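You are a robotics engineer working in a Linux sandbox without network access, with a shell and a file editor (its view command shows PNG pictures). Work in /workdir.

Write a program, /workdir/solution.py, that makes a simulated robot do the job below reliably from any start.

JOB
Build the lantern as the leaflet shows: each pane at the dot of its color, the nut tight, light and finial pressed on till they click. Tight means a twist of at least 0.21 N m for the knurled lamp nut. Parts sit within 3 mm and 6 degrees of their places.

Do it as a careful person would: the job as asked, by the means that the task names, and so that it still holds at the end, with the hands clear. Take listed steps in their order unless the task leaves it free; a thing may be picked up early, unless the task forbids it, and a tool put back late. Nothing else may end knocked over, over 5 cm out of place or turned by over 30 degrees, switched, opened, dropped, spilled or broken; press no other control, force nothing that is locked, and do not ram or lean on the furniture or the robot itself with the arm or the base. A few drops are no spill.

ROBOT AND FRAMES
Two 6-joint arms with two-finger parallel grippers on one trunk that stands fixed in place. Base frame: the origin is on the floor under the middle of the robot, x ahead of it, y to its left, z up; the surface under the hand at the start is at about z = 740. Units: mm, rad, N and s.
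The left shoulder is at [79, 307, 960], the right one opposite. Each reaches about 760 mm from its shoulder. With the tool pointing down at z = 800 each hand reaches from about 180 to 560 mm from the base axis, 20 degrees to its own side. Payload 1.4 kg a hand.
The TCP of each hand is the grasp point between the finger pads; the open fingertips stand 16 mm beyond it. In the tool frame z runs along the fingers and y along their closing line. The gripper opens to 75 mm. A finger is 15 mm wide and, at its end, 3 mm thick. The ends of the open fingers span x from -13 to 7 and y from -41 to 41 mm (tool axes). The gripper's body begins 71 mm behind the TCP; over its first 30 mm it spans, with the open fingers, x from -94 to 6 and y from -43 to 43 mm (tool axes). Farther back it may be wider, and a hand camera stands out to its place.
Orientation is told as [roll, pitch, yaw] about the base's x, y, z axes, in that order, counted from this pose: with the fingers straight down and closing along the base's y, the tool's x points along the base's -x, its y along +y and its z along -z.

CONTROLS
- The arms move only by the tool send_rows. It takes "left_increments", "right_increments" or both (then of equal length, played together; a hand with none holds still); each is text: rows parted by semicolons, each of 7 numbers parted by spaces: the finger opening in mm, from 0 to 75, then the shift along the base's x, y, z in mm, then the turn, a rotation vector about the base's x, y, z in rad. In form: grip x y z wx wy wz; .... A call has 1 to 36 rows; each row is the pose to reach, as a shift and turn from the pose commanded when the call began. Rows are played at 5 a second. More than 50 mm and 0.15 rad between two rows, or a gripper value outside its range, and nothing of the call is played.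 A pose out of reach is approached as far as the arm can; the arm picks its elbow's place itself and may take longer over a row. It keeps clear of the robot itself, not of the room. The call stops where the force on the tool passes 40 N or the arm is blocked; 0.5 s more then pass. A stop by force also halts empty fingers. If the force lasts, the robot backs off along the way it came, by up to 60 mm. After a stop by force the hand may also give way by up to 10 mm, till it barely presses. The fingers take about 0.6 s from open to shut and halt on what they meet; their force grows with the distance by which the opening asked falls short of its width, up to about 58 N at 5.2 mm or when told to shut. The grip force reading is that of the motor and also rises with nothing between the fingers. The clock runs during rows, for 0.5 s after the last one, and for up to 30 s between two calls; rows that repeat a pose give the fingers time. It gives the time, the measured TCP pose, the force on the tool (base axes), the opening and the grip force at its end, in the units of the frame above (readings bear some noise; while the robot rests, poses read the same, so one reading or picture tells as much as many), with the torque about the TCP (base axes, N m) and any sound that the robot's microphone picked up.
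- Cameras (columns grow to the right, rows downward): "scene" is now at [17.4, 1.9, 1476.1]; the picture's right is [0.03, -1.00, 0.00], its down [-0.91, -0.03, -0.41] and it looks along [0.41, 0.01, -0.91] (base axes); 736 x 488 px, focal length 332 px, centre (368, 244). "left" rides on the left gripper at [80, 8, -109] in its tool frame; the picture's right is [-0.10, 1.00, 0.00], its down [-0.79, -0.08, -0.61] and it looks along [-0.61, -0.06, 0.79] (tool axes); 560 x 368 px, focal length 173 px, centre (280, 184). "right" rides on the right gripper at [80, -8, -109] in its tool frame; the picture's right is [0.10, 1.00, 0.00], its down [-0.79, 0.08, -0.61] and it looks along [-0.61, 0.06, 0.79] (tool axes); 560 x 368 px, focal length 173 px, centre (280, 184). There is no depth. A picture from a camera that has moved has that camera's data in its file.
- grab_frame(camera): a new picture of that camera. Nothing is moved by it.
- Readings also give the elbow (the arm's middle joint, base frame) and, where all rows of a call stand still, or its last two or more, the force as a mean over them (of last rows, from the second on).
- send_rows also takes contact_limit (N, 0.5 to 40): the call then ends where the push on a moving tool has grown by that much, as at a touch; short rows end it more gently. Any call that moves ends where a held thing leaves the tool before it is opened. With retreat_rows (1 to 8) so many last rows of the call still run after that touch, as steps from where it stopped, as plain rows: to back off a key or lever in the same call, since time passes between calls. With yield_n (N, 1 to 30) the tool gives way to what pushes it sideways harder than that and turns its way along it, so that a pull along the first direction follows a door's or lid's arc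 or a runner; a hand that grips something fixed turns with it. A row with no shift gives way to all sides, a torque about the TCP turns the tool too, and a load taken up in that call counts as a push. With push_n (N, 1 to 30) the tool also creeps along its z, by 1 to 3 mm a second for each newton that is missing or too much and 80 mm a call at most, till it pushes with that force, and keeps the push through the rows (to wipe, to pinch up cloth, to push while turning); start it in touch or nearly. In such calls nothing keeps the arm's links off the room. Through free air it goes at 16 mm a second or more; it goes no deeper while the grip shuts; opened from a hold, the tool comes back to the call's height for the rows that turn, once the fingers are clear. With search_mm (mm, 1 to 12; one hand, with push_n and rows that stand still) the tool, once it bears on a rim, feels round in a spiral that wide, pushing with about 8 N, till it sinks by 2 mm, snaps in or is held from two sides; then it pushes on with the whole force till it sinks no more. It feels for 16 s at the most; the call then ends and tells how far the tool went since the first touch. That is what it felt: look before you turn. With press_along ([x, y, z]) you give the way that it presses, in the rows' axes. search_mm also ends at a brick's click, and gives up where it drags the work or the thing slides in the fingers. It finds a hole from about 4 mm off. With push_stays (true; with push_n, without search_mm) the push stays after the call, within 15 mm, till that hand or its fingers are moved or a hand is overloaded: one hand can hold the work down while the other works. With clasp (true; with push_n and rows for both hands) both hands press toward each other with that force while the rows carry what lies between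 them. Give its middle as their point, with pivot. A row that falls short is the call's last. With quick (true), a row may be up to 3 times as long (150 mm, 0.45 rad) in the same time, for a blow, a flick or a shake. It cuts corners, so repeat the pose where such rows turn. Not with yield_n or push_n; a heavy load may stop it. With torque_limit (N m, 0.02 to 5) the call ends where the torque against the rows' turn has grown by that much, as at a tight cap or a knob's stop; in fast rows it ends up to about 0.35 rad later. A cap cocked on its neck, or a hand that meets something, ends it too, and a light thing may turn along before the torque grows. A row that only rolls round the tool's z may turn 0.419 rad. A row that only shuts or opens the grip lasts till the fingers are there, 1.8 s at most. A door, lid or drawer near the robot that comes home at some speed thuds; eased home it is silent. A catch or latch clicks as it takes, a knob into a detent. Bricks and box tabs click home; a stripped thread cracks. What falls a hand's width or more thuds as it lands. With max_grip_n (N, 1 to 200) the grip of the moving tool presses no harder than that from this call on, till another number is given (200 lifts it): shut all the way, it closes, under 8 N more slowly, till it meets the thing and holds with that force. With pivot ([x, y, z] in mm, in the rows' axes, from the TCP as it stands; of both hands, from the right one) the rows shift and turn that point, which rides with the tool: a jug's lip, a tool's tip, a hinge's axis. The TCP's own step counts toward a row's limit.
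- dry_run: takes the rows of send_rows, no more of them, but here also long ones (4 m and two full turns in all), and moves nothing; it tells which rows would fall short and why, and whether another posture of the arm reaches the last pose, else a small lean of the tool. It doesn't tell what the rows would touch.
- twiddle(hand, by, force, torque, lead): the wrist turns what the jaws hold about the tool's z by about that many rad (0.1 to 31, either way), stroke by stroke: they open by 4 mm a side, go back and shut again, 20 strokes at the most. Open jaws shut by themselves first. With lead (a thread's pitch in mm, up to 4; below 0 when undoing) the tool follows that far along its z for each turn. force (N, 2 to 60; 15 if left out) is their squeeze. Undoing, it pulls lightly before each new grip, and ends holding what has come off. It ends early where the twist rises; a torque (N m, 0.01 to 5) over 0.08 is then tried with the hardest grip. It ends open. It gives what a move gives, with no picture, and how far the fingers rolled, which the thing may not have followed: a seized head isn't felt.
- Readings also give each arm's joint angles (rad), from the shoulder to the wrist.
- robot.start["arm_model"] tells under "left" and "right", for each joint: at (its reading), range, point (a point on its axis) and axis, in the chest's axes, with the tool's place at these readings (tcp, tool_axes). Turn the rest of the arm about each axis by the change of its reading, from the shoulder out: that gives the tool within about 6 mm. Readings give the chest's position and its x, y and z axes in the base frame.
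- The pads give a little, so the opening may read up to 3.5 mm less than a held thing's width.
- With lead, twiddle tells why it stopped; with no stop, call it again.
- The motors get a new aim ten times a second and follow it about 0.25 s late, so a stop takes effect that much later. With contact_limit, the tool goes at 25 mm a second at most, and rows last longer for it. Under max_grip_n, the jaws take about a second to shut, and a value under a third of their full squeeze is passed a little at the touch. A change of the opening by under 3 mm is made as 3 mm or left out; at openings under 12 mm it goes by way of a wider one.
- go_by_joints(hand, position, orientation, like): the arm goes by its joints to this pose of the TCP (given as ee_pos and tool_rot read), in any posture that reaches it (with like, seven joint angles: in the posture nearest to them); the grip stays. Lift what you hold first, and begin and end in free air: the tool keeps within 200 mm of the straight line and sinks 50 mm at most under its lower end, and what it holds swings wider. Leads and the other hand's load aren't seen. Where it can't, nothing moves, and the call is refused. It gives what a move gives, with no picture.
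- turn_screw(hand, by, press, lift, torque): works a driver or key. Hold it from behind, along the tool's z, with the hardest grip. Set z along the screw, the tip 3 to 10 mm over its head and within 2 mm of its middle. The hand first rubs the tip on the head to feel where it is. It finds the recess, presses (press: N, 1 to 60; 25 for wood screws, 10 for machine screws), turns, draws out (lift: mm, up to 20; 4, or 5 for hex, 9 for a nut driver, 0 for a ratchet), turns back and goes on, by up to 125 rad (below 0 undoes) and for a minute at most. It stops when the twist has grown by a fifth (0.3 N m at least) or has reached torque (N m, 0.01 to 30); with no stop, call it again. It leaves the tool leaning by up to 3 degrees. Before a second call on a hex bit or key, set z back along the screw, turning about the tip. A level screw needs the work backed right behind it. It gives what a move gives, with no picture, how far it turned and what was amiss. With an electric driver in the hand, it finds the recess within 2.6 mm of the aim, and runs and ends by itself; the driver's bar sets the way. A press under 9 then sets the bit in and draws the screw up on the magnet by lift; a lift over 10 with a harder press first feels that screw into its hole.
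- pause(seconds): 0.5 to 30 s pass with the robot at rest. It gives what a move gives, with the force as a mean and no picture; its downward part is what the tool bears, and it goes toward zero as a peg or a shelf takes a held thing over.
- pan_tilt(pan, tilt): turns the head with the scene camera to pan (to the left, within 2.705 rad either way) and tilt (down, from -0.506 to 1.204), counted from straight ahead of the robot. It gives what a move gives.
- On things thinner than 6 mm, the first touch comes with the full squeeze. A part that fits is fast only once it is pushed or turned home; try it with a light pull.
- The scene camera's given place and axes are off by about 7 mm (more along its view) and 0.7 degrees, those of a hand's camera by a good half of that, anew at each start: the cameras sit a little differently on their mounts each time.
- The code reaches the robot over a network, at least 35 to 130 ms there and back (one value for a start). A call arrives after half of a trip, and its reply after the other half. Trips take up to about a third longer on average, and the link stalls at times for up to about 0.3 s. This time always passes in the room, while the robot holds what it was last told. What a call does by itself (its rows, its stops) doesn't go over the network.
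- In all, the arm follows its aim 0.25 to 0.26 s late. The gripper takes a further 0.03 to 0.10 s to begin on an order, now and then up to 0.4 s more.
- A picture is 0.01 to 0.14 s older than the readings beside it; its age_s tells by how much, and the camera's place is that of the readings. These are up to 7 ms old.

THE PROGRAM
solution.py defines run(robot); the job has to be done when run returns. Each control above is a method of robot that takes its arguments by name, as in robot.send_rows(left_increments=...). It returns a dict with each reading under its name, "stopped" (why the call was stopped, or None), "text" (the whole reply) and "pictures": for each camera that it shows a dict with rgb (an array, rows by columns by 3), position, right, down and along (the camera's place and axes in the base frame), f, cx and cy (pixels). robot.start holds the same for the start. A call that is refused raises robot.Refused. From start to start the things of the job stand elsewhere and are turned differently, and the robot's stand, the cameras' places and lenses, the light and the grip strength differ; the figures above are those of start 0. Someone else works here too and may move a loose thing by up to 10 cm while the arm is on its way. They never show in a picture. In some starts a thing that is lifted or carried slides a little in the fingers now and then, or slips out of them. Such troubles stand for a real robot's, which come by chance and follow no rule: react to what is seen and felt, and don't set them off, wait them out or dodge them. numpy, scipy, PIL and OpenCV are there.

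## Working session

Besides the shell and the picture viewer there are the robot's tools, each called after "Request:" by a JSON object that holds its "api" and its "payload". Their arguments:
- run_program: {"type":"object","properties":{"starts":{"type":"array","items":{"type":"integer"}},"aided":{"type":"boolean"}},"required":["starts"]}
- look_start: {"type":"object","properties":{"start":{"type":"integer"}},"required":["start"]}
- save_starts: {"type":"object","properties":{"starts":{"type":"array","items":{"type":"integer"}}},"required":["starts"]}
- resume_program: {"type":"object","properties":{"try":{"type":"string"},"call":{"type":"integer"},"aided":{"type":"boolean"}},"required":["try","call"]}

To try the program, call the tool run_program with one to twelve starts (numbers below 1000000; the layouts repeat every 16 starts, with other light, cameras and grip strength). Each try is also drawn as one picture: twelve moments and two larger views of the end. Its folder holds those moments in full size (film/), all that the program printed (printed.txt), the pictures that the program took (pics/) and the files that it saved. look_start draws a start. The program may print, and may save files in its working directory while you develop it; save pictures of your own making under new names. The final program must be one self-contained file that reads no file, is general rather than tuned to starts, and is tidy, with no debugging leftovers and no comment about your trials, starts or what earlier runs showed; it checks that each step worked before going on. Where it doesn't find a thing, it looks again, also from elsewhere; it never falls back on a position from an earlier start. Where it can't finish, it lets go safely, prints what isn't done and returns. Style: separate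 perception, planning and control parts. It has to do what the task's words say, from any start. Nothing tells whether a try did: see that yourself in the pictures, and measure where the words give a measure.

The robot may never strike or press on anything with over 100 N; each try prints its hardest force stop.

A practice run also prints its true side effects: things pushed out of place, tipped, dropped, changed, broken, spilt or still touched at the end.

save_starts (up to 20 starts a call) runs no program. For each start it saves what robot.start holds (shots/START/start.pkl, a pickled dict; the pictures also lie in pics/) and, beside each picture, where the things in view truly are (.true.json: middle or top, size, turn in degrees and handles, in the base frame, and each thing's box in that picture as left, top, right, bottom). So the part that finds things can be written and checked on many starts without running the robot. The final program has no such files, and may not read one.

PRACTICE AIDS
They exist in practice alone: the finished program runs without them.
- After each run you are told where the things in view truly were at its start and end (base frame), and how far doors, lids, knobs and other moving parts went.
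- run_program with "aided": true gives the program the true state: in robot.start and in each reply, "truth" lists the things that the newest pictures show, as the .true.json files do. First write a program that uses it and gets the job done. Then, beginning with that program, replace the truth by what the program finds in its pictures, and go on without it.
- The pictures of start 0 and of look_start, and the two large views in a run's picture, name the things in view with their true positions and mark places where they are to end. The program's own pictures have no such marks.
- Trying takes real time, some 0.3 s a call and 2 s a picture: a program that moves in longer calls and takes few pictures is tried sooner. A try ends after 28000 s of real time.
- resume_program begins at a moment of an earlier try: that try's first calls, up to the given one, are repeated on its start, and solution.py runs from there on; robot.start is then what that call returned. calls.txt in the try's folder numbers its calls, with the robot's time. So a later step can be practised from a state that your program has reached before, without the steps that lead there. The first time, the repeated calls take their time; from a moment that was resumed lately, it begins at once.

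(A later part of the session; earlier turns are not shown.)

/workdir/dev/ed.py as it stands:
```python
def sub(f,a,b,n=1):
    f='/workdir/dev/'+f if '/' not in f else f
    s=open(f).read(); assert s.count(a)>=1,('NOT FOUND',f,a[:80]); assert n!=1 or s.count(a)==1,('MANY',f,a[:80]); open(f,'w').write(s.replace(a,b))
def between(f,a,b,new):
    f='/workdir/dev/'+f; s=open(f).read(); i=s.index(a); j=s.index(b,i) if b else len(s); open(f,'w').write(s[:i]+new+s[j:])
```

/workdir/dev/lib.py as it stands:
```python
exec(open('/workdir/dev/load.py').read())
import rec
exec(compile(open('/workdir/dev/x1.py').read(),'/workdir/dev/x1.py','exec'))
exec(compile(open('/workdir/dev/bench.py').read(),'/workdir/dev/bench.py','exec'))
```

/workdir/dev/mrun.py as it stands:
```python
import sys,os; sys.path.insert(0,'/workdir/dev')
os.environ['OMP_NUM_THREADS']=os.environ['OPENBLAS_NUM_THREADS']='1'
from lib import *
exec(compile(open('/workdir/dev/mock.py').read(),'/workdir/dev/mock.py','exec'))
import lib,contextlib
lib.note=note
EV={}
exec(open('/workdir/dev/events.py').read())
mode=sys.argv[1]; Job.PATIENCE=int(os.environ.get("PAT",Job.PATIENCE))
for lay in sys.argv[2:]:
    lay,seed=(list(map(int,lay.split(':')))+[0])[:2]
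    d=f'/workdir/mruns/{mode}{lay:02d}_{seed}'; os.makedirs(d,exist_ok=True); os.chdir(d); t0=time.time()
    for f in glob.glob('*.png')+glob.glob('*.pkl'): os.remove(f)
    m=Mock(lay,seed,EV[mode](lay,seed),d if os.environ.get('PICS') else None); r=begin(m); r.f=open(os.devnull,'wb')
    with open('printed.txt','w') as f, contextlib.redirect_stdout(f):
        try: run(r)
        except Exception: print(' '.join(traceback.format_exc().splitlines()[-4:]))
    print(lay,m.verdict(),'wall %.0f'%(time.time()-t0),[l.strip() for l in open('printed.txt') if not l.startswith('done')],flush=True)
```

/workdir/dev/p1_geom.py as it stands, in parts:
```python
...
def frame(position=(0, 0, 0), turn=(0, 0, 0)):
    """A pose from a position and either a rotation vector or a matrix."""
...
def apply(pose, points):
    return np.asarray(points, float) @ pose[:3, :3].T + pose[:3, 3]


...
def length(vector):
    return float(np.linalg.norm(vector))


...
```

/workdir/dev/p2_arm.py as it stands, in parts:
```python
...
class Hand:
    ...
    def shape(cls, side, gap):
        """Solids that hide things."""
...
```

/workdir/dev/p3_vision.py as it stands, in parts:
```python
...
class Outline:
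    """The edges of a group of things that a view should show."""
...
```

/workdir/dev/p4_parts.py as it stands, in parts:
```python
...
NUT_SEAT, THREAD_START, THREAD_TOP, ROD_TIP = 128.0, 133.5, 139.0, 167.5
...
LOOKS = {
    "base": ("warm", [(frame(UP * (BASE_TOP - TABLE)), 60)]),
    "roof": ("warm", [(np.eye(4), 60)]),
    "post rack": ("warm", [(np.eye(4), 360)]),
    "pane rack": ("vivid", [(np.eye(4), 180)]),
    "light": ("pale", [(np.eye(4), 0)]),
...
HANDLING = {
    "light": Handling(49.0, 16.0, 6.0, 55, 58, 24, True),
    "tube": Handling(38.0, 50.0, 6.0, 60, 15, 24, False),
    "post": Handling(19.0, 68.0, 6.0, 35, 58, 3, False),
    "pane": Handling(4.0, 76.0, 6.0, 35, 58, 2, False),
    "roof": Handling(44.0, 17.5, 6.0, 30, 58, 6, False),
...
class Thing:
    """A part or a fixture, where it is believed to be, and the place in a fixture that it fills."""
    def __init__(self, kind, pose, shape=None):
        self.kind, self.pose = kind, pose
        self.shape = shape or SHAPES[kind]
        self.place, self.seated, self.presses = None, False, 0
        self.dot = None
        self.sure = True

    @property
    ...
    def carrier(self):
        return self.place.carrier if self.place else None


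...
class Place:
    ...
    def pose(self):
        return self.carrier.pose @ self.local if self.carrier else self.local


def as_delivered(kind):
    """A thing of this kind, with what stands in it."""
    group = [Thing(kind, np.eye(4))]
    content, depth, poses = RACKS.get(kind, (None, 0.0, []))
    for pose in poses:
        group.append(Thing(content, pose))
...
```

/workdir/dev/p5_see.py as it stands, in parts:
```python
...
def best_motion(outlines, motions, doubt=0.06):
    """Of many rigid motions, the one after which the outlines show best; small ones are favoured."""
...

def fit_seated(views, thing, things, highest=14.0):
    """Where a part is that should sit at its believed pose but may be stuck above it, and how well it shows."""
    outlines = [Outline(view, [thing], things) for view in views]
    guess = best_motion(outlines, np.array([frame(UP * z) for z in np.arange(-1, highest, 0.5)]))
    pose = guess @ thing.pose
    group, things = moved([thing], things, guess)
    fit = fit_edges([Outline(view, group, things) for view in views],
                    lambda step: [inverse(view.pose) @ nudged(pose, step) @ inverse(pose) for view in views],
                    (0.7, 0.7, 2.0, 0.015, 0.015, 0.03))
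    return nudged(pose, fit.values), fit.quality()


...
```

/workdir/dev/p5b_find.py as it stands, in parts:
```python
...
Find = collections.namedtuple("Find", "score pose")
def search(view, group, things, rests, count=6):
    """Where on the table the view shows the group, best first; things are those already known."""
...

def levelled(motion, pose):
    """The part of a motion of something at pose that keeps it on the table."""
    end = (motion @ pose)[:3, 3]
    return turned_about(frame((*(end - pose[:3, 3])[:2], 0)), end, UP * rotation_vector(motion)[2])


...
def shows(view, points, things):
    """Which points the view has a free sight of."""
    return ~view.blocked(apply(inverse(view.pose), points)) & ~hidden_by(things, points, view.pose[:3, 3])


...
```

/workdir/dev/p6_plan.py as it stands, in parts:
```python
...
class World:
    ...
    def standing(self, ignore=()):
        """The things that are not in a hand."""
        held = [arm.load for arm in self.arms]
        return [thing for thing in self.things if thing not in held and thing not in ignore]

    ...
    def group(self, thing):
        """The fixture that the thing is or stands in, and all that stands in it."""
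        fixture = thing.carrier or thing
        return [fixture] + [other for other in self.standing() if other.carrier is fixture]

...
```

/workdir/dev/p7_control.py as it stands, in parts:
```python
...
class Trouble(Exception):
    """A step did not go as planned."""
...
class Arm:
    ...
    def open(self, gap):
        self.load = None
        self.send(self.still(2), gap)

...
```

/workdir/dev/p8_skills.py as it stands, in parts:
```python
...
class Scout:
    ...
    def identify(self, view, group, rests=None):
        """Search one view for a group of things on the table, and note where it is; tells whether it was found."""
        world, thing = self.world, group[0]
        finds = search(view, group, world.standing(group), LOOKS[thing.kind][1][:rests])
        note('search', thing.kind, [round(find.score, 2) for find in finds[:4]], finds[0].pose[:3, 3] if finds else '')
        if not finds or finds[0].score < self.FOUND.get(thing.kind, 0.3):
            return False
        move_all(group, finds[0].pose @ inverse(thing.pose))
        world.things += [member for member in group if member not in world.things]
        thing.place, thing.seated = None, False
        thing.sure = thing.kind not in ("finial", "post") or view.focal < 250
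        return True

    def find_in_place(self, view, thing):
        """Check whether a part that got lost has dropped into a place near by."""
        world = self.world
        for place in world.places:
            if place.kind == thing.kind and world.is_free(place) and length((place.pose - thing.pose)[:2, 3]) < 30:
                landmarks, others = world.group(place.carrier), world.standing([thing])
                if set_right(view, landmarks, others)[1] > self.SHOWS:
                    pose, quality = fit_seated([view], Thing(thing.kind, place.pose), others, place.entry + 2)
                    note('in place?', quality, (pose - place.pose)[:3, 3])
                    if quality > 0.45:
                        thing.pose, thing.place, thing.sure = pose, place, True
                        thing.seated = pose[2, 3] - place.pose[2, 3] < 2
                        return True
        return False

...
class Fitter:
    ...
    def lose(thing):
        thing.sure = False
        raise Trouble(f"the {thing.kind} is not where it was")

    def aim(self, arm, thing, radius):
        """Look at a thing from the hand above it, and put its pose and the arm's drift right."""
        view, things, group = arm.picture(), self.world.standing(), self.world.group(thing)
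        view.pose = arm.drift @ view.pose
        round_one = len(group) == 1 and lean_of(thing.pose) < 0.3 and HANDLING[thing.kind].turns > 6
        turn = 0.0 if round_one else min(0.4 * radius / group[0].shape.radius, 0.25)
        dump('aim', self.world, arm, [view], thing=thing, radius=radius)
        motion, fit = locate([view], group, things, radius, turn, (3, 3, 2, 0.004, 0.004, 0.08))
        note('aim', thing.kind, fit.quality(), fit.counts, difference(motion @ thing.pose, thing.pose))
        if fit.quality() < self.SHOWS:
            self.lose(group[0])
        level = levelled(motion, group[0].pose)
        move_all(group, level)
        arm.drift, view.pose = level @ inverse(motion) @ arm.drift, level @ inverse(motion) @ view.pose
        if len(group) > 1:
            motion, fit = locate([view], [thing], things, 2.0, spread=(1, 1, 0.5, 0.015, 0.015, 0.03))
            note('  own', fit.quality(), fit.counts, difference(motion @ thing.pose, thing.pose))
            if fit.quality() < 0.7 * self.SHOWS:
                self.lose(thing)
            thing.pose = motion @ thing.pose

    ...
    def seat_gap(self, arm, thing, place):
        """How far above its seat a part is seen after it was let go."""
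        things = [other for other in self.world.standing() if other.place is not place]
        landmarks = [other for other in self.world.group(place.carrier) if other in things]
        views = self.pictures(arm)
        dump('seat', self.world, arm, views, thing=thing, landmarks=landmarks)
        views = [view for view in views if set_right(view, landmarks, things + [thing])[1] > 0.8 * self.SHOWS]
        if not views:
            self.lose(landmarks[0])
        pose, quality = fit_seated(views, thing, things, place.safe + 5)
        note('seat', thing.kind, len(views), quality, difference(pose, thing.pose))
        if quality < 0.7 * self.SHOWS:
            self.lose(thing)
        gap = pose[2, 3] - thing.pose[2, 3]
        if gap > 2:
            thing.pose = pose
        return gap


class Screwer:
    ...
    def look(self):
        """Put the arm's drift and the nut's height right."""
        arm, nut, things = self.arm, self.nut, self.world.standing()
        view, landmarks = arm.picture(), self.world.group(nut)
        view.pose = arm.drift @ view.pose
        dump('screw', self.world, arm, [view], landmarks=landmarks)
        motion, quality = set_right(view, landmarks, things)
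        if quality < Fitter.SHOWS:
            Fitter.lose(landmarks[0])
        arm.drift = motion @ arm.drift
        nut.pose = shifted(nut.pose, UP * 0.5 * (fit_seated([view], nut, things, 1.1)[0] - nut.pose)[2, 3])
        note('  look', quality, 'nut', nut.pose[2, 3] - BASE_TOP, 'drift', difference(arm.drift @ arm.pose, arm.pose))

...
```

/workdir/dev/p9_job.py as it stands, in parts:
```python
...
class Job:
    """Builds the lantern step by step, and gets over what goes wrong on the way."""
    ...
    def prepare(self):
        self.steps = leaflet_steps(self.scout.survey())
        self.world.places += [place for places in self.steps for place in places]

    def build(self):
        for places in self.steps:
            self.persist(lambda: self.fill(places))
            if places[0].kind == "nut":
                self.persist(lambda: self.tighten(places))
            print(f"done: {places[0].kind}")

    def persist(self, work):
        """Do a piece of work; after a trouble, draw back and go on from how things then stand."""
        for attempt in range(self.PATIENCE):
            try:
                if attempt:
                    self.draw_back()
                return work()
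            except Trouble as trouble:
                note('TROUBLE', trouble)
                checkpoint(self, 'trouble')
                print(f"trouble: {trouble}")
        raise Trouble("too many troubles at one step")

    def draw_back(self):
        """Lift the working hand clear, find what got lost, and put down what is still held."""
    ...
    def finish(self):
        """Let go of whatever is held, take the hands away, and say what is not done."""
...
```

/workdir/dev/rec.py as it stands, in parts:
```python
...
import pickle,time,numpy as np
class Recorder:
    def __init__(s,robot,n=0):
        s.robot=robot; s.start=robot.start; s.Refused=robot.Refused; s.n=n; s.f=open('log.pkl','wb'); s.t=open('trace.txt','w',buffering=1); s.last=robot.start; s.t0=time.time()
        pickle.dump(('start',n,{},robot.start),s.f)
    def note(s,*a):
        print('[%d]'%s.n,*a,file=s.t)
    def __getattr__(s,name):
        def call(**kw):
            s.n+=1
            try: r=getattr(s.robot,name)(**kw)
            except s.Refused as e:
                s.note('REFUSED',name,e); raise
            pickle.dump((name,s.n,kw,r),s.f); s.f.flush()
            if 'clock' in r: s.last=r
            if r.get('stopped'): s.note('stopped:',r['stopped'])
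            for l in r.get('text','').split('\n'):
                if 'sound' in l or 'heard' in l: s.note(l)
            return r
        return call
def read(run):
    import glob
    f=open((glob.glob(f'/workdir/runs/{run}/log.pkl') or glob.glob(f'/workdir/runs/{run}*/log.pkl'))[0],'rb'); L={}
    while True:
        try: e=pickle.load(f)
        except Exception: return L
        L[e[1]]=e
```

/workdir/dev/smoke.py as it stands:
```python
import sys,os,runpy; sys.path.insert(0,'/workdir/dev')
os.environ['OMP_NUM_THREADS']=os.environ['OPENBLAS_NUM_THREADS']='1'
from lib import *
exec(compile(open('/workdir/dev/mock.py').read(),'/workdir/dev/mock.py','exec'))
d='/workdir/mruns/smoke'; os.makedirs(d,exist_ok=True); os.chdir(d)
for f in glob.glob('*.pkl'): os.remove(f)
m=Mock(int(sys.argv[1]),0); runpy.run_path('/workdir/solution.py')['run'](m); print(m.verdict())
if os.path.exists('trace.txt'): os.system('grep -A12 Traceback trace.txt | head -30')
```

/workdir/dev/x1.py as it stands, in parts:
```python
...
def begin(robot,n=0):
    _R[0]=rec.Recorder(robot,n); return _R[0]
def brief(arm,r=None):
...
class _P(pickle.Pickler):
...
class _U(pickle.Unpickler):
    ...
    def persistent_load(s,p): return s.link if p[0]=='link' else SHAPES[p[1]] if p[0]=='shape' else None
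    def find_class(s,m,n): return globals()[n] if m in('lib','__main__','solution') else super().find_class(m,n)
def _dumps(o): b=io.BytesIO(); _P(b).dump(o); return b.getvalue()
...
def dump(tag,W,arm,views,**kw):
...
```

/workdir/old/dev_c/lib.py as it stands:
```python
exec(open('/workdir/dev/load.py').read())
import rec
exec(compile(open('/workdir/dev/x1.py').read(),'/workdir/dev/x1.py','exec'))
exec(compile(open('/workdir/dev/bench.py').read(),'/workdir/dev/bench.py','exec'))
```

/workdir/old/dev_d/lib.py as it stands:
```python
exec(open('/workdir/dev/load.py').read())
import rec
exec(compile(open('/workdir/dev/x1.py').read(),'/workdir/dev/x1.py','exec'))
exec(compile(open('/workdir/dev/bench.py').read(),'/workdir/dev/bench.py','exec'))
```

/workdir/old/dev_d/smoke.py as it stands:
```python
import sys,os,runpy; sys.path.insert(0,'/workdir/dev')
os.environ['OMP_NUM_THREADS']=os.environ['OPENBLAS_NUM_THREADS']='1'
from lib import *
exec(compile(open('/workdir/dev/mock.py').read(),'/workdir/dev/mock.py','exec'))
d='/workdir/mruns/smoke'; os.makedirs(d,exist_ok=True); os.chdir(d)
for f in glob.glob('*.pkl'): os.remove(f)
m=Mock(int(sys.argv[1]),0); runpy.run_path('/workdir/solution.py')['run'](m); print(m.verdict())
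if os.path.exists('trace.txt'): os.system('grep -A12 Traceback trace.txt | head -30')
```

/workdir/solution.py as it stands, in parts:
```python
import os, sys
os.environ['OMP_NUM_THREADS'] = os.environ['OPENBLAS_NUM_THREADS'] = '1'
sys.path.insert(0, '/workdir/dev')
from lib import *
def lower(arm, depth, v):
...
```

```bash
cd /workdir; PYTHONPATH=dev python - <<'EOF'
from ed import *
P4='p4_parts.py'; P5='p5_see.py'; P5b='p5b_find.py'; P6='p6_plan.py'; P7='p7_control.py'; P8='p8_skills.py'; P9='p9_job.py'
sub(P4,"        self.sure = True\n","        self.sure, self.hints = True, []\n")
between(P5,'def fit_seated','    pose = guess @ thing.pose','''def fit_seated(views, thing, things, shifts):
    """Where a part is that may be off its believed pose by one of the shifts, and how well it shows."""
    outlines = [Outline(view, [thing], things) for view in views]
    guess = best_motion(outlines, np.array([frame(shift) for shift in shifts]))
''')
sub(P4,'''        return self.carrier.pose @ self.local if self.carrier else self.local
''','''        return self.carrier.pose @ self.local if self.carrier else self.local

    def hitches(self, lowest, highest):
        """The shifts from the seat at which a part may come to rest: on its way down, or askew on the last gate."""
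        aside = np.arange(-2, 2.1, 0.25) * self.gates[0].tolerance
        return np.vstack([np.outer(np.arange(lowest - 1, highest, 0.5), UP),
                          [(x, y, self.gates[-1].height) for x in aside for y in aside if aside[-1] > 4] or UP * 0])
''')
sub(P5b,'def levelled(motion, pose):','''def weigh(finds, thing):
    """The finds, best first, with half the weight of the thing's hints from earlier views added; they become hints in turn."""
    def alike(a, b):
        apart = length(apply(a.pose, thing.shape.middle) - apply(b.pose, thing.shape.middle))
        return apart < 15 and (b.score < 0 or a.pose[:3, 2] @ b.pose[:3, 2] > 0.5)

    finds = [find for k, find in enumerate(finds) if not any(alike(find, better) for better in finds[:k])]
    weighed = [Find(find.score + 0.5 * sum(hint.score for hint in thing.hints if alike(find, hint)), find.pose)
               for find in finds]
    thing.hints += [find for find in finds if find.score > 0.17]
    return sorted(weighed, key=lambda find: -find.score)


def levelled(motion, pose):''')
sub(P8,"finds = search(view, group, world.standing(group), LOOKS[thing.kind][1][:rests])","finds = weigh(search(view, group, world.standing(group), LOOKS[thing.kind][1][:rests]), thing)")
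sub(P8,'''        thing.sure = thing.kind not in ("finial", "post") or view.focal < 250
''','''        clear = view.focal < 250 and all(finds[0].score > find.score + 0.08 for find in finds[1:])
        thing.sure = clear or thing.kind not in ("finial", "post") or finds[0].score > 0.8
''')
sub(P8,'''                    pose, quality = fit_seated([view], Thing(thing.kind, place.pose), others, place.entry + 2)
''','''                    lowest = np.clip((thing.pose - place.pose)[2, 3], NUT_SEAT - THREAD_START, 0)
                    pose, quality = fit_seated([view], Thing(thing.kind, place.pose), others,
                                               place.hitches(lowest, place.entry + 2))
''')
sub(P8,"thing.seated = pose[2, 3] - place.pose[2, 3] < 2\n","thing.seated = pose[2, 3] - place.pose[2, 3] < 2 and not HANDLING[thing.kind].clicks\n")
sub(P8,"fit_seated(views, thing, things, place.safe + 5)","fit_seated(views, thing, things, place.hitches(0, place.safe + 5))")
sub(P8,"fit_seated([view], nut, things, 1.1)[0]","fit_seated([view], nut, things, np.outer((-1, -0.5, 0, 0.5, 1), UP))[0]")
sub(P8,'''        thing.sure = False
        raise Trouble(f"the {thing.kind} is not where it was")''','''        thing.sure, thing.hints = False, [hint for hint in thing.hints if hint.score < 0] + [Find(-0.2, thing.pose)]
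        raise Trouble(f"the {thing.kind} is not where it was")''')
sub(P8,'''        thing.place, thing.seated = None, False

    def carry''','''        thing.place, thing.seated, thing.hints = None, False, []

    def carry''')
sub(P8,'''        if fit.quality() < self.SHOWS:
            self.lose(group[0])
        level''','''        if fit.quality() < (self.SHOWS if radius > 10 else 0.6 * self.SHOWS):
            if radius < 10 and fit.counts.sum() < 20:
                return
            self.lose(group[0])
        level''')
sub(P8,'''            if fit.quality() < 0.7 * self.SHOWS:
                self.lose(thing)
            thing.pose = motion @ thing.pose''','''            if fit.quality() > 0.7 * self.SHOWS:
                thing.pose = motion @ thing.pose
            elif radius > 10 and fit.counts.sum() > 20:
                self.lose(thing)''')
sub(P9,'''    except Trouble as trouble:
        print(f"stopped: {trouble}")''','''    except Exception as error:
        print(f"stopped: {error}")''')
sub('mrun.py',"        try: run(r)\n","        try: job=Job(r); job.prepare(); job.build(); job.finish()\n")
EOF
cat > dev/build.py <<'EOF'
"""build.py dev|final: one self-contained solution.py"""
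import sys,glob,ast,re
src=''.join(open(f).read() for f in sorted(glob.glob('/workdir/dev/p[0-9]*.py')))
if sys.argv[1]=='final':
    lines=src.split('\n'); kill=set()
    for n in ast.walk(ast.parse(src)):
        if isinstance(n,ast.Expr) and isinstance(n.value,ast.Call) and getattr(n.value.func,'id','') in('note','dump','checkpoint'): kill|=set(range(n.lineno-1,n.end_lineno))
    src=open('/workdir/dev/head.txt').read()+'\n'.join(l for i,l in enumerate(lines) if i not in kill)
else:
    src="import os\nos.environ['OMP_NUM_THREADS']=os.environ['OPENBLAS_NUM_THREADS']='1'\nimport pickle,glob,time\n"+src+open('/workdir/dev/rec.py').read()+open('/workdir/dev/x1.py').read().replace('rec.Recorder','Recorder')+open('/workdir/dev/'+(sys.argv[2] if len(sys.argv)>2 else 'devrun.py')).read()
compile(src,'solution.py','exec'); open('/workdir/solution.py','w').write(src); print(len(src.split('\n')),'lines')
EOF
cat > dev/devrun.py <<'EOF'
def run(robot):
    robot=begin(robot); job=Job(robot); job.PATIENCE=4
    try:
        job.prepare(); steps=job.steps; failed=0
        for places in steps:
            job.steps=[places]
            try: job.build()
            except Exception:
                note(traceback.format_exc()); failed+=1
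                if failed>1: break
                job.draw_back()
        job.steps=steps
    except Exception: note(traceback.format_exc())
    job.finish(); note('END',job.link.readings.get('clock'))
EOF
sed -i "s/if m in('lib','__main__','solution')/if m in('lib','__main__','solution',__name__)/" dev/x1.py
python dev/build.py dev; (dev/mall.sh n 3 4 5 6 2>&1); head -3 runs/030_start2/solution.py; grep -n "persistent\|_dumps(o)" dev/x1.py | head
```

```text
2653 lines
3 missing [] tq 0.31 clock 838 cpu 55 calls 435 pics 186 problems 0 [] wall 82 ['the lantern is built']
4 missing [] tq 0.31 clock 818 cpu 51 calls 437 pics 190 problems 0 [] wall 75 ['the lantern is built']
5 missing [] tq 0.31 clock 884 cpu 63 calls 459 pics 196 problems 0 [] wall 95 ['the lantern is built']
6 missing [] tq 0.30 clock 859 cpu 56 calls 454 pics 195 problems 0 [] wall 87 ['the lantern is built']
import os, sys
os.environ['OMP_NUM_THREADS'] = os.environ['OPENBLAS_NUM_THREADS'] = '1'
sys.path.insert(0, '/workdir/dev')
14:    def persistent_id(s,o):
22:    def persistent_load(s,p): return s.link if p[0]=='link' else SHAPES[p[1]] if p[0]=='shape' else None
24:def _dumps(o): b=io.BytesIO(); _P(b).dump(o); return b.getvalue()
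```

```bash
cd /workdir; python - <<'EOF'
s=open('dev/build.py').read()
s=s.replace('import pickle,glob,time\\n"','import pickle,glob,time,sys,types\\n_m=sys.modules[\'lib\']=types.ModuleType(\'lib\'); __name__=\'lib\'\\n"')
s=s.replace("else 'devrun.py')).read()\n","else 'devrun.py')).read()+'_m.__dict__.update(globals())\\n'\n")
open('dev/build.py','w').write(s)
EOF
python dev/build.py dev; head -5 solution.py; python dev/smoke.py 0 | tail -12; grep -c . mruns/smoke/trace.txt; grep "MOVE.*finial\|END" mruns/smoke/trace.txt; ls -la mruns/smoke; cp -r dev old/dev_e
```

```text
2655 lines
import os
os.environ['OMP_NUM_THREADS']=os.environ['OPENBLAS_NUM_THREADS']='1'
import pickle,glob,time,sys,types
_m=sys.modules['lib']=types.ModuleType('lib'); __name__='lib'
import collections
         ~~~~~~~~~^^
  File "/workdir/solution.py", line 2456, in build
    self.persist(lambda: self.fill(places))
    ~~~~~~~~~~~~^^^^^^^^^^^^^^^^^^^^^^^^^^^
  File "/workdir/solution.py", line 2467, in persist
    return work()
  File "/workdir/solution.py", line 2456, in <lambda>
    self.persist(lambda: self.fill(places))
                         ~~~~~~~~~^^^^^^^^
  File "/workdir/solution.py", line 2501, in fill
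not done: light, tube, post, post, post, post, post, post, pane, pane, pane, pane, pane, pane, roof, cap, nut, bead, finial, tightening the nut
missing ['light', 'tube', 'post', 'post', 'post', 'post', 'post', 'post', 'pane', 'pane', 'pane', 'pane', 'pane', 'pane', 'roof', 'cap', 'nut', 'bead', 'finial'] tq 0.00 clock 75 cpu 9 calls 44 pics 24 problems 0 []
100
[44] END 75.1
total 15456
drwxr-xr-x  2 agent agent     4096 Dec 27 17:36 .
drwxr-xr-x 19 agent agent     4096 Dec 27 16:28 ..
-rw-r--r--  1 agent agent        0 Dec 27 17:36 cks.pkl
-rw-r--r--  1 agent agent 15807535 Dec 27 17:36 log.pkl
-rw-r--r--  1 agent agent     4707 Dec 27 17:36 trace.txt
```

```bash
cd /workdir; grep -m3 "Error" mruns/smoke/trace.txt; python - <<'EOF'
s=open('/workdir/dev/build.py').read()
s=s.replace("_m=sys.modules[\'lib\']=types.ModuleType(\'lib\'); __name__=\'lib\'","_m=sys.modules[\'lib\']=types.ModuleType(\'lib\'); __name__=\'lib\'")
print(s)
EOF
```

```text
_pickle.PicklingError: Can't pickle <class '<run_path>.Find'>: import of module '<run_path>' failed
_pickle.PicklingError: Can't pickle <class '<run_path>.Find'>: import of module '<run_path>' failed
"""build.py dev|final: one self-contained solution.py"""
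import sys,glob,ast,re
src=''.join(open(f).read() for f in sorted(glob.glob('/workdir/dev/p[0-9]*.py')))
if sys.argv[1]=='final':
    lines=src.split('\n'); kill=set()
    for n in ast.walk(ast.parse(src)):
        if isinstance(n,ast.Expr) and isinstance(n.value,ast.Call) and getattr(n.value.func,'id','') in('note','dump','checkpoint'): kill|=set(range(n.lineno-1,n.end_lineno))
    src=open('/workdir/dev/head.txt').read()+'\n'.join(l for i,l in enumerate(lines) if i not in kill)
else:
    src="import os\nos.environ['OMP_NUM_THREADS']=os.environ['OPENBLAS_NUM_THREADS']='1'\nimport pickle,glob,time,sys,types\n_m=sys.modules['lib']=types.ModuleType('lib'); __name__='lib'\n"+src+open('/workdir/dev/rec.py').read()+open('/workdir/dev/x1.py').read().replace('rec.Recorder','Recorder')+open('/workdir/dev/'+(sys.argv[2] if len(sys.argv)>2 else 'devrun.py')).read()+'_m.__dict__.update(globals())\n'
compile(src,'solution.py','exec'); open('/workdir/solution.py','w').write(src); print(len(src.split('\n')),'lines')
```

```bash
cd /workdir; python - <<'EOF'
s=open('/workdir/dev/build.py').read()
s=s.replace("+'_m.__dict__.update(globals())\\n'","+'_m.__dict__.update(globals())\\nfor _c in list(globals().values()):\\n    if isinstance(_c,type) and issubclass(_c,tuple): _c.__module__=\"lib\"\\n'")
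open('/workdir/dev/build.py','w').write(s)
s=open('/workdir/dev/x1.py').read()
s=s.replace("def _dumps(o): b=io.BytesIO(); _P(b).dump(o); return b.getvalue()","def _dumps(o):\n    b=io.BytesIO()\n    try: _P(b).dump(o)\n    except Exception as e: note('PICKLE',e)\n    return b.getvalue()")
open('/workdir/dev/x1.py','w').write(s)
EOF
python dev/build.py dev; python dev/smoke.py 0 | tail -12; grep -c PICKLE mruns/smoke/trace.txt; grep "MOVE.*finial\|END" mruns/smoke/trace.txt
```

```text
2661 lines
done: light
done: tube
done: post
done: pane
done: roof
done: cap
done: nut
done: bead
done: finial
the lantern is built
missing [] tq 0.31 clock 819 cpu 58 calls 430 pics 186 problems 0 []
0
[407] MOVE carry finial right 0.92 tilt 55.0 from [ 182.92 -329.33  748.  ] to [369.09  -1.15 921.  ]  clock 781.9
[430] END 819.0
```

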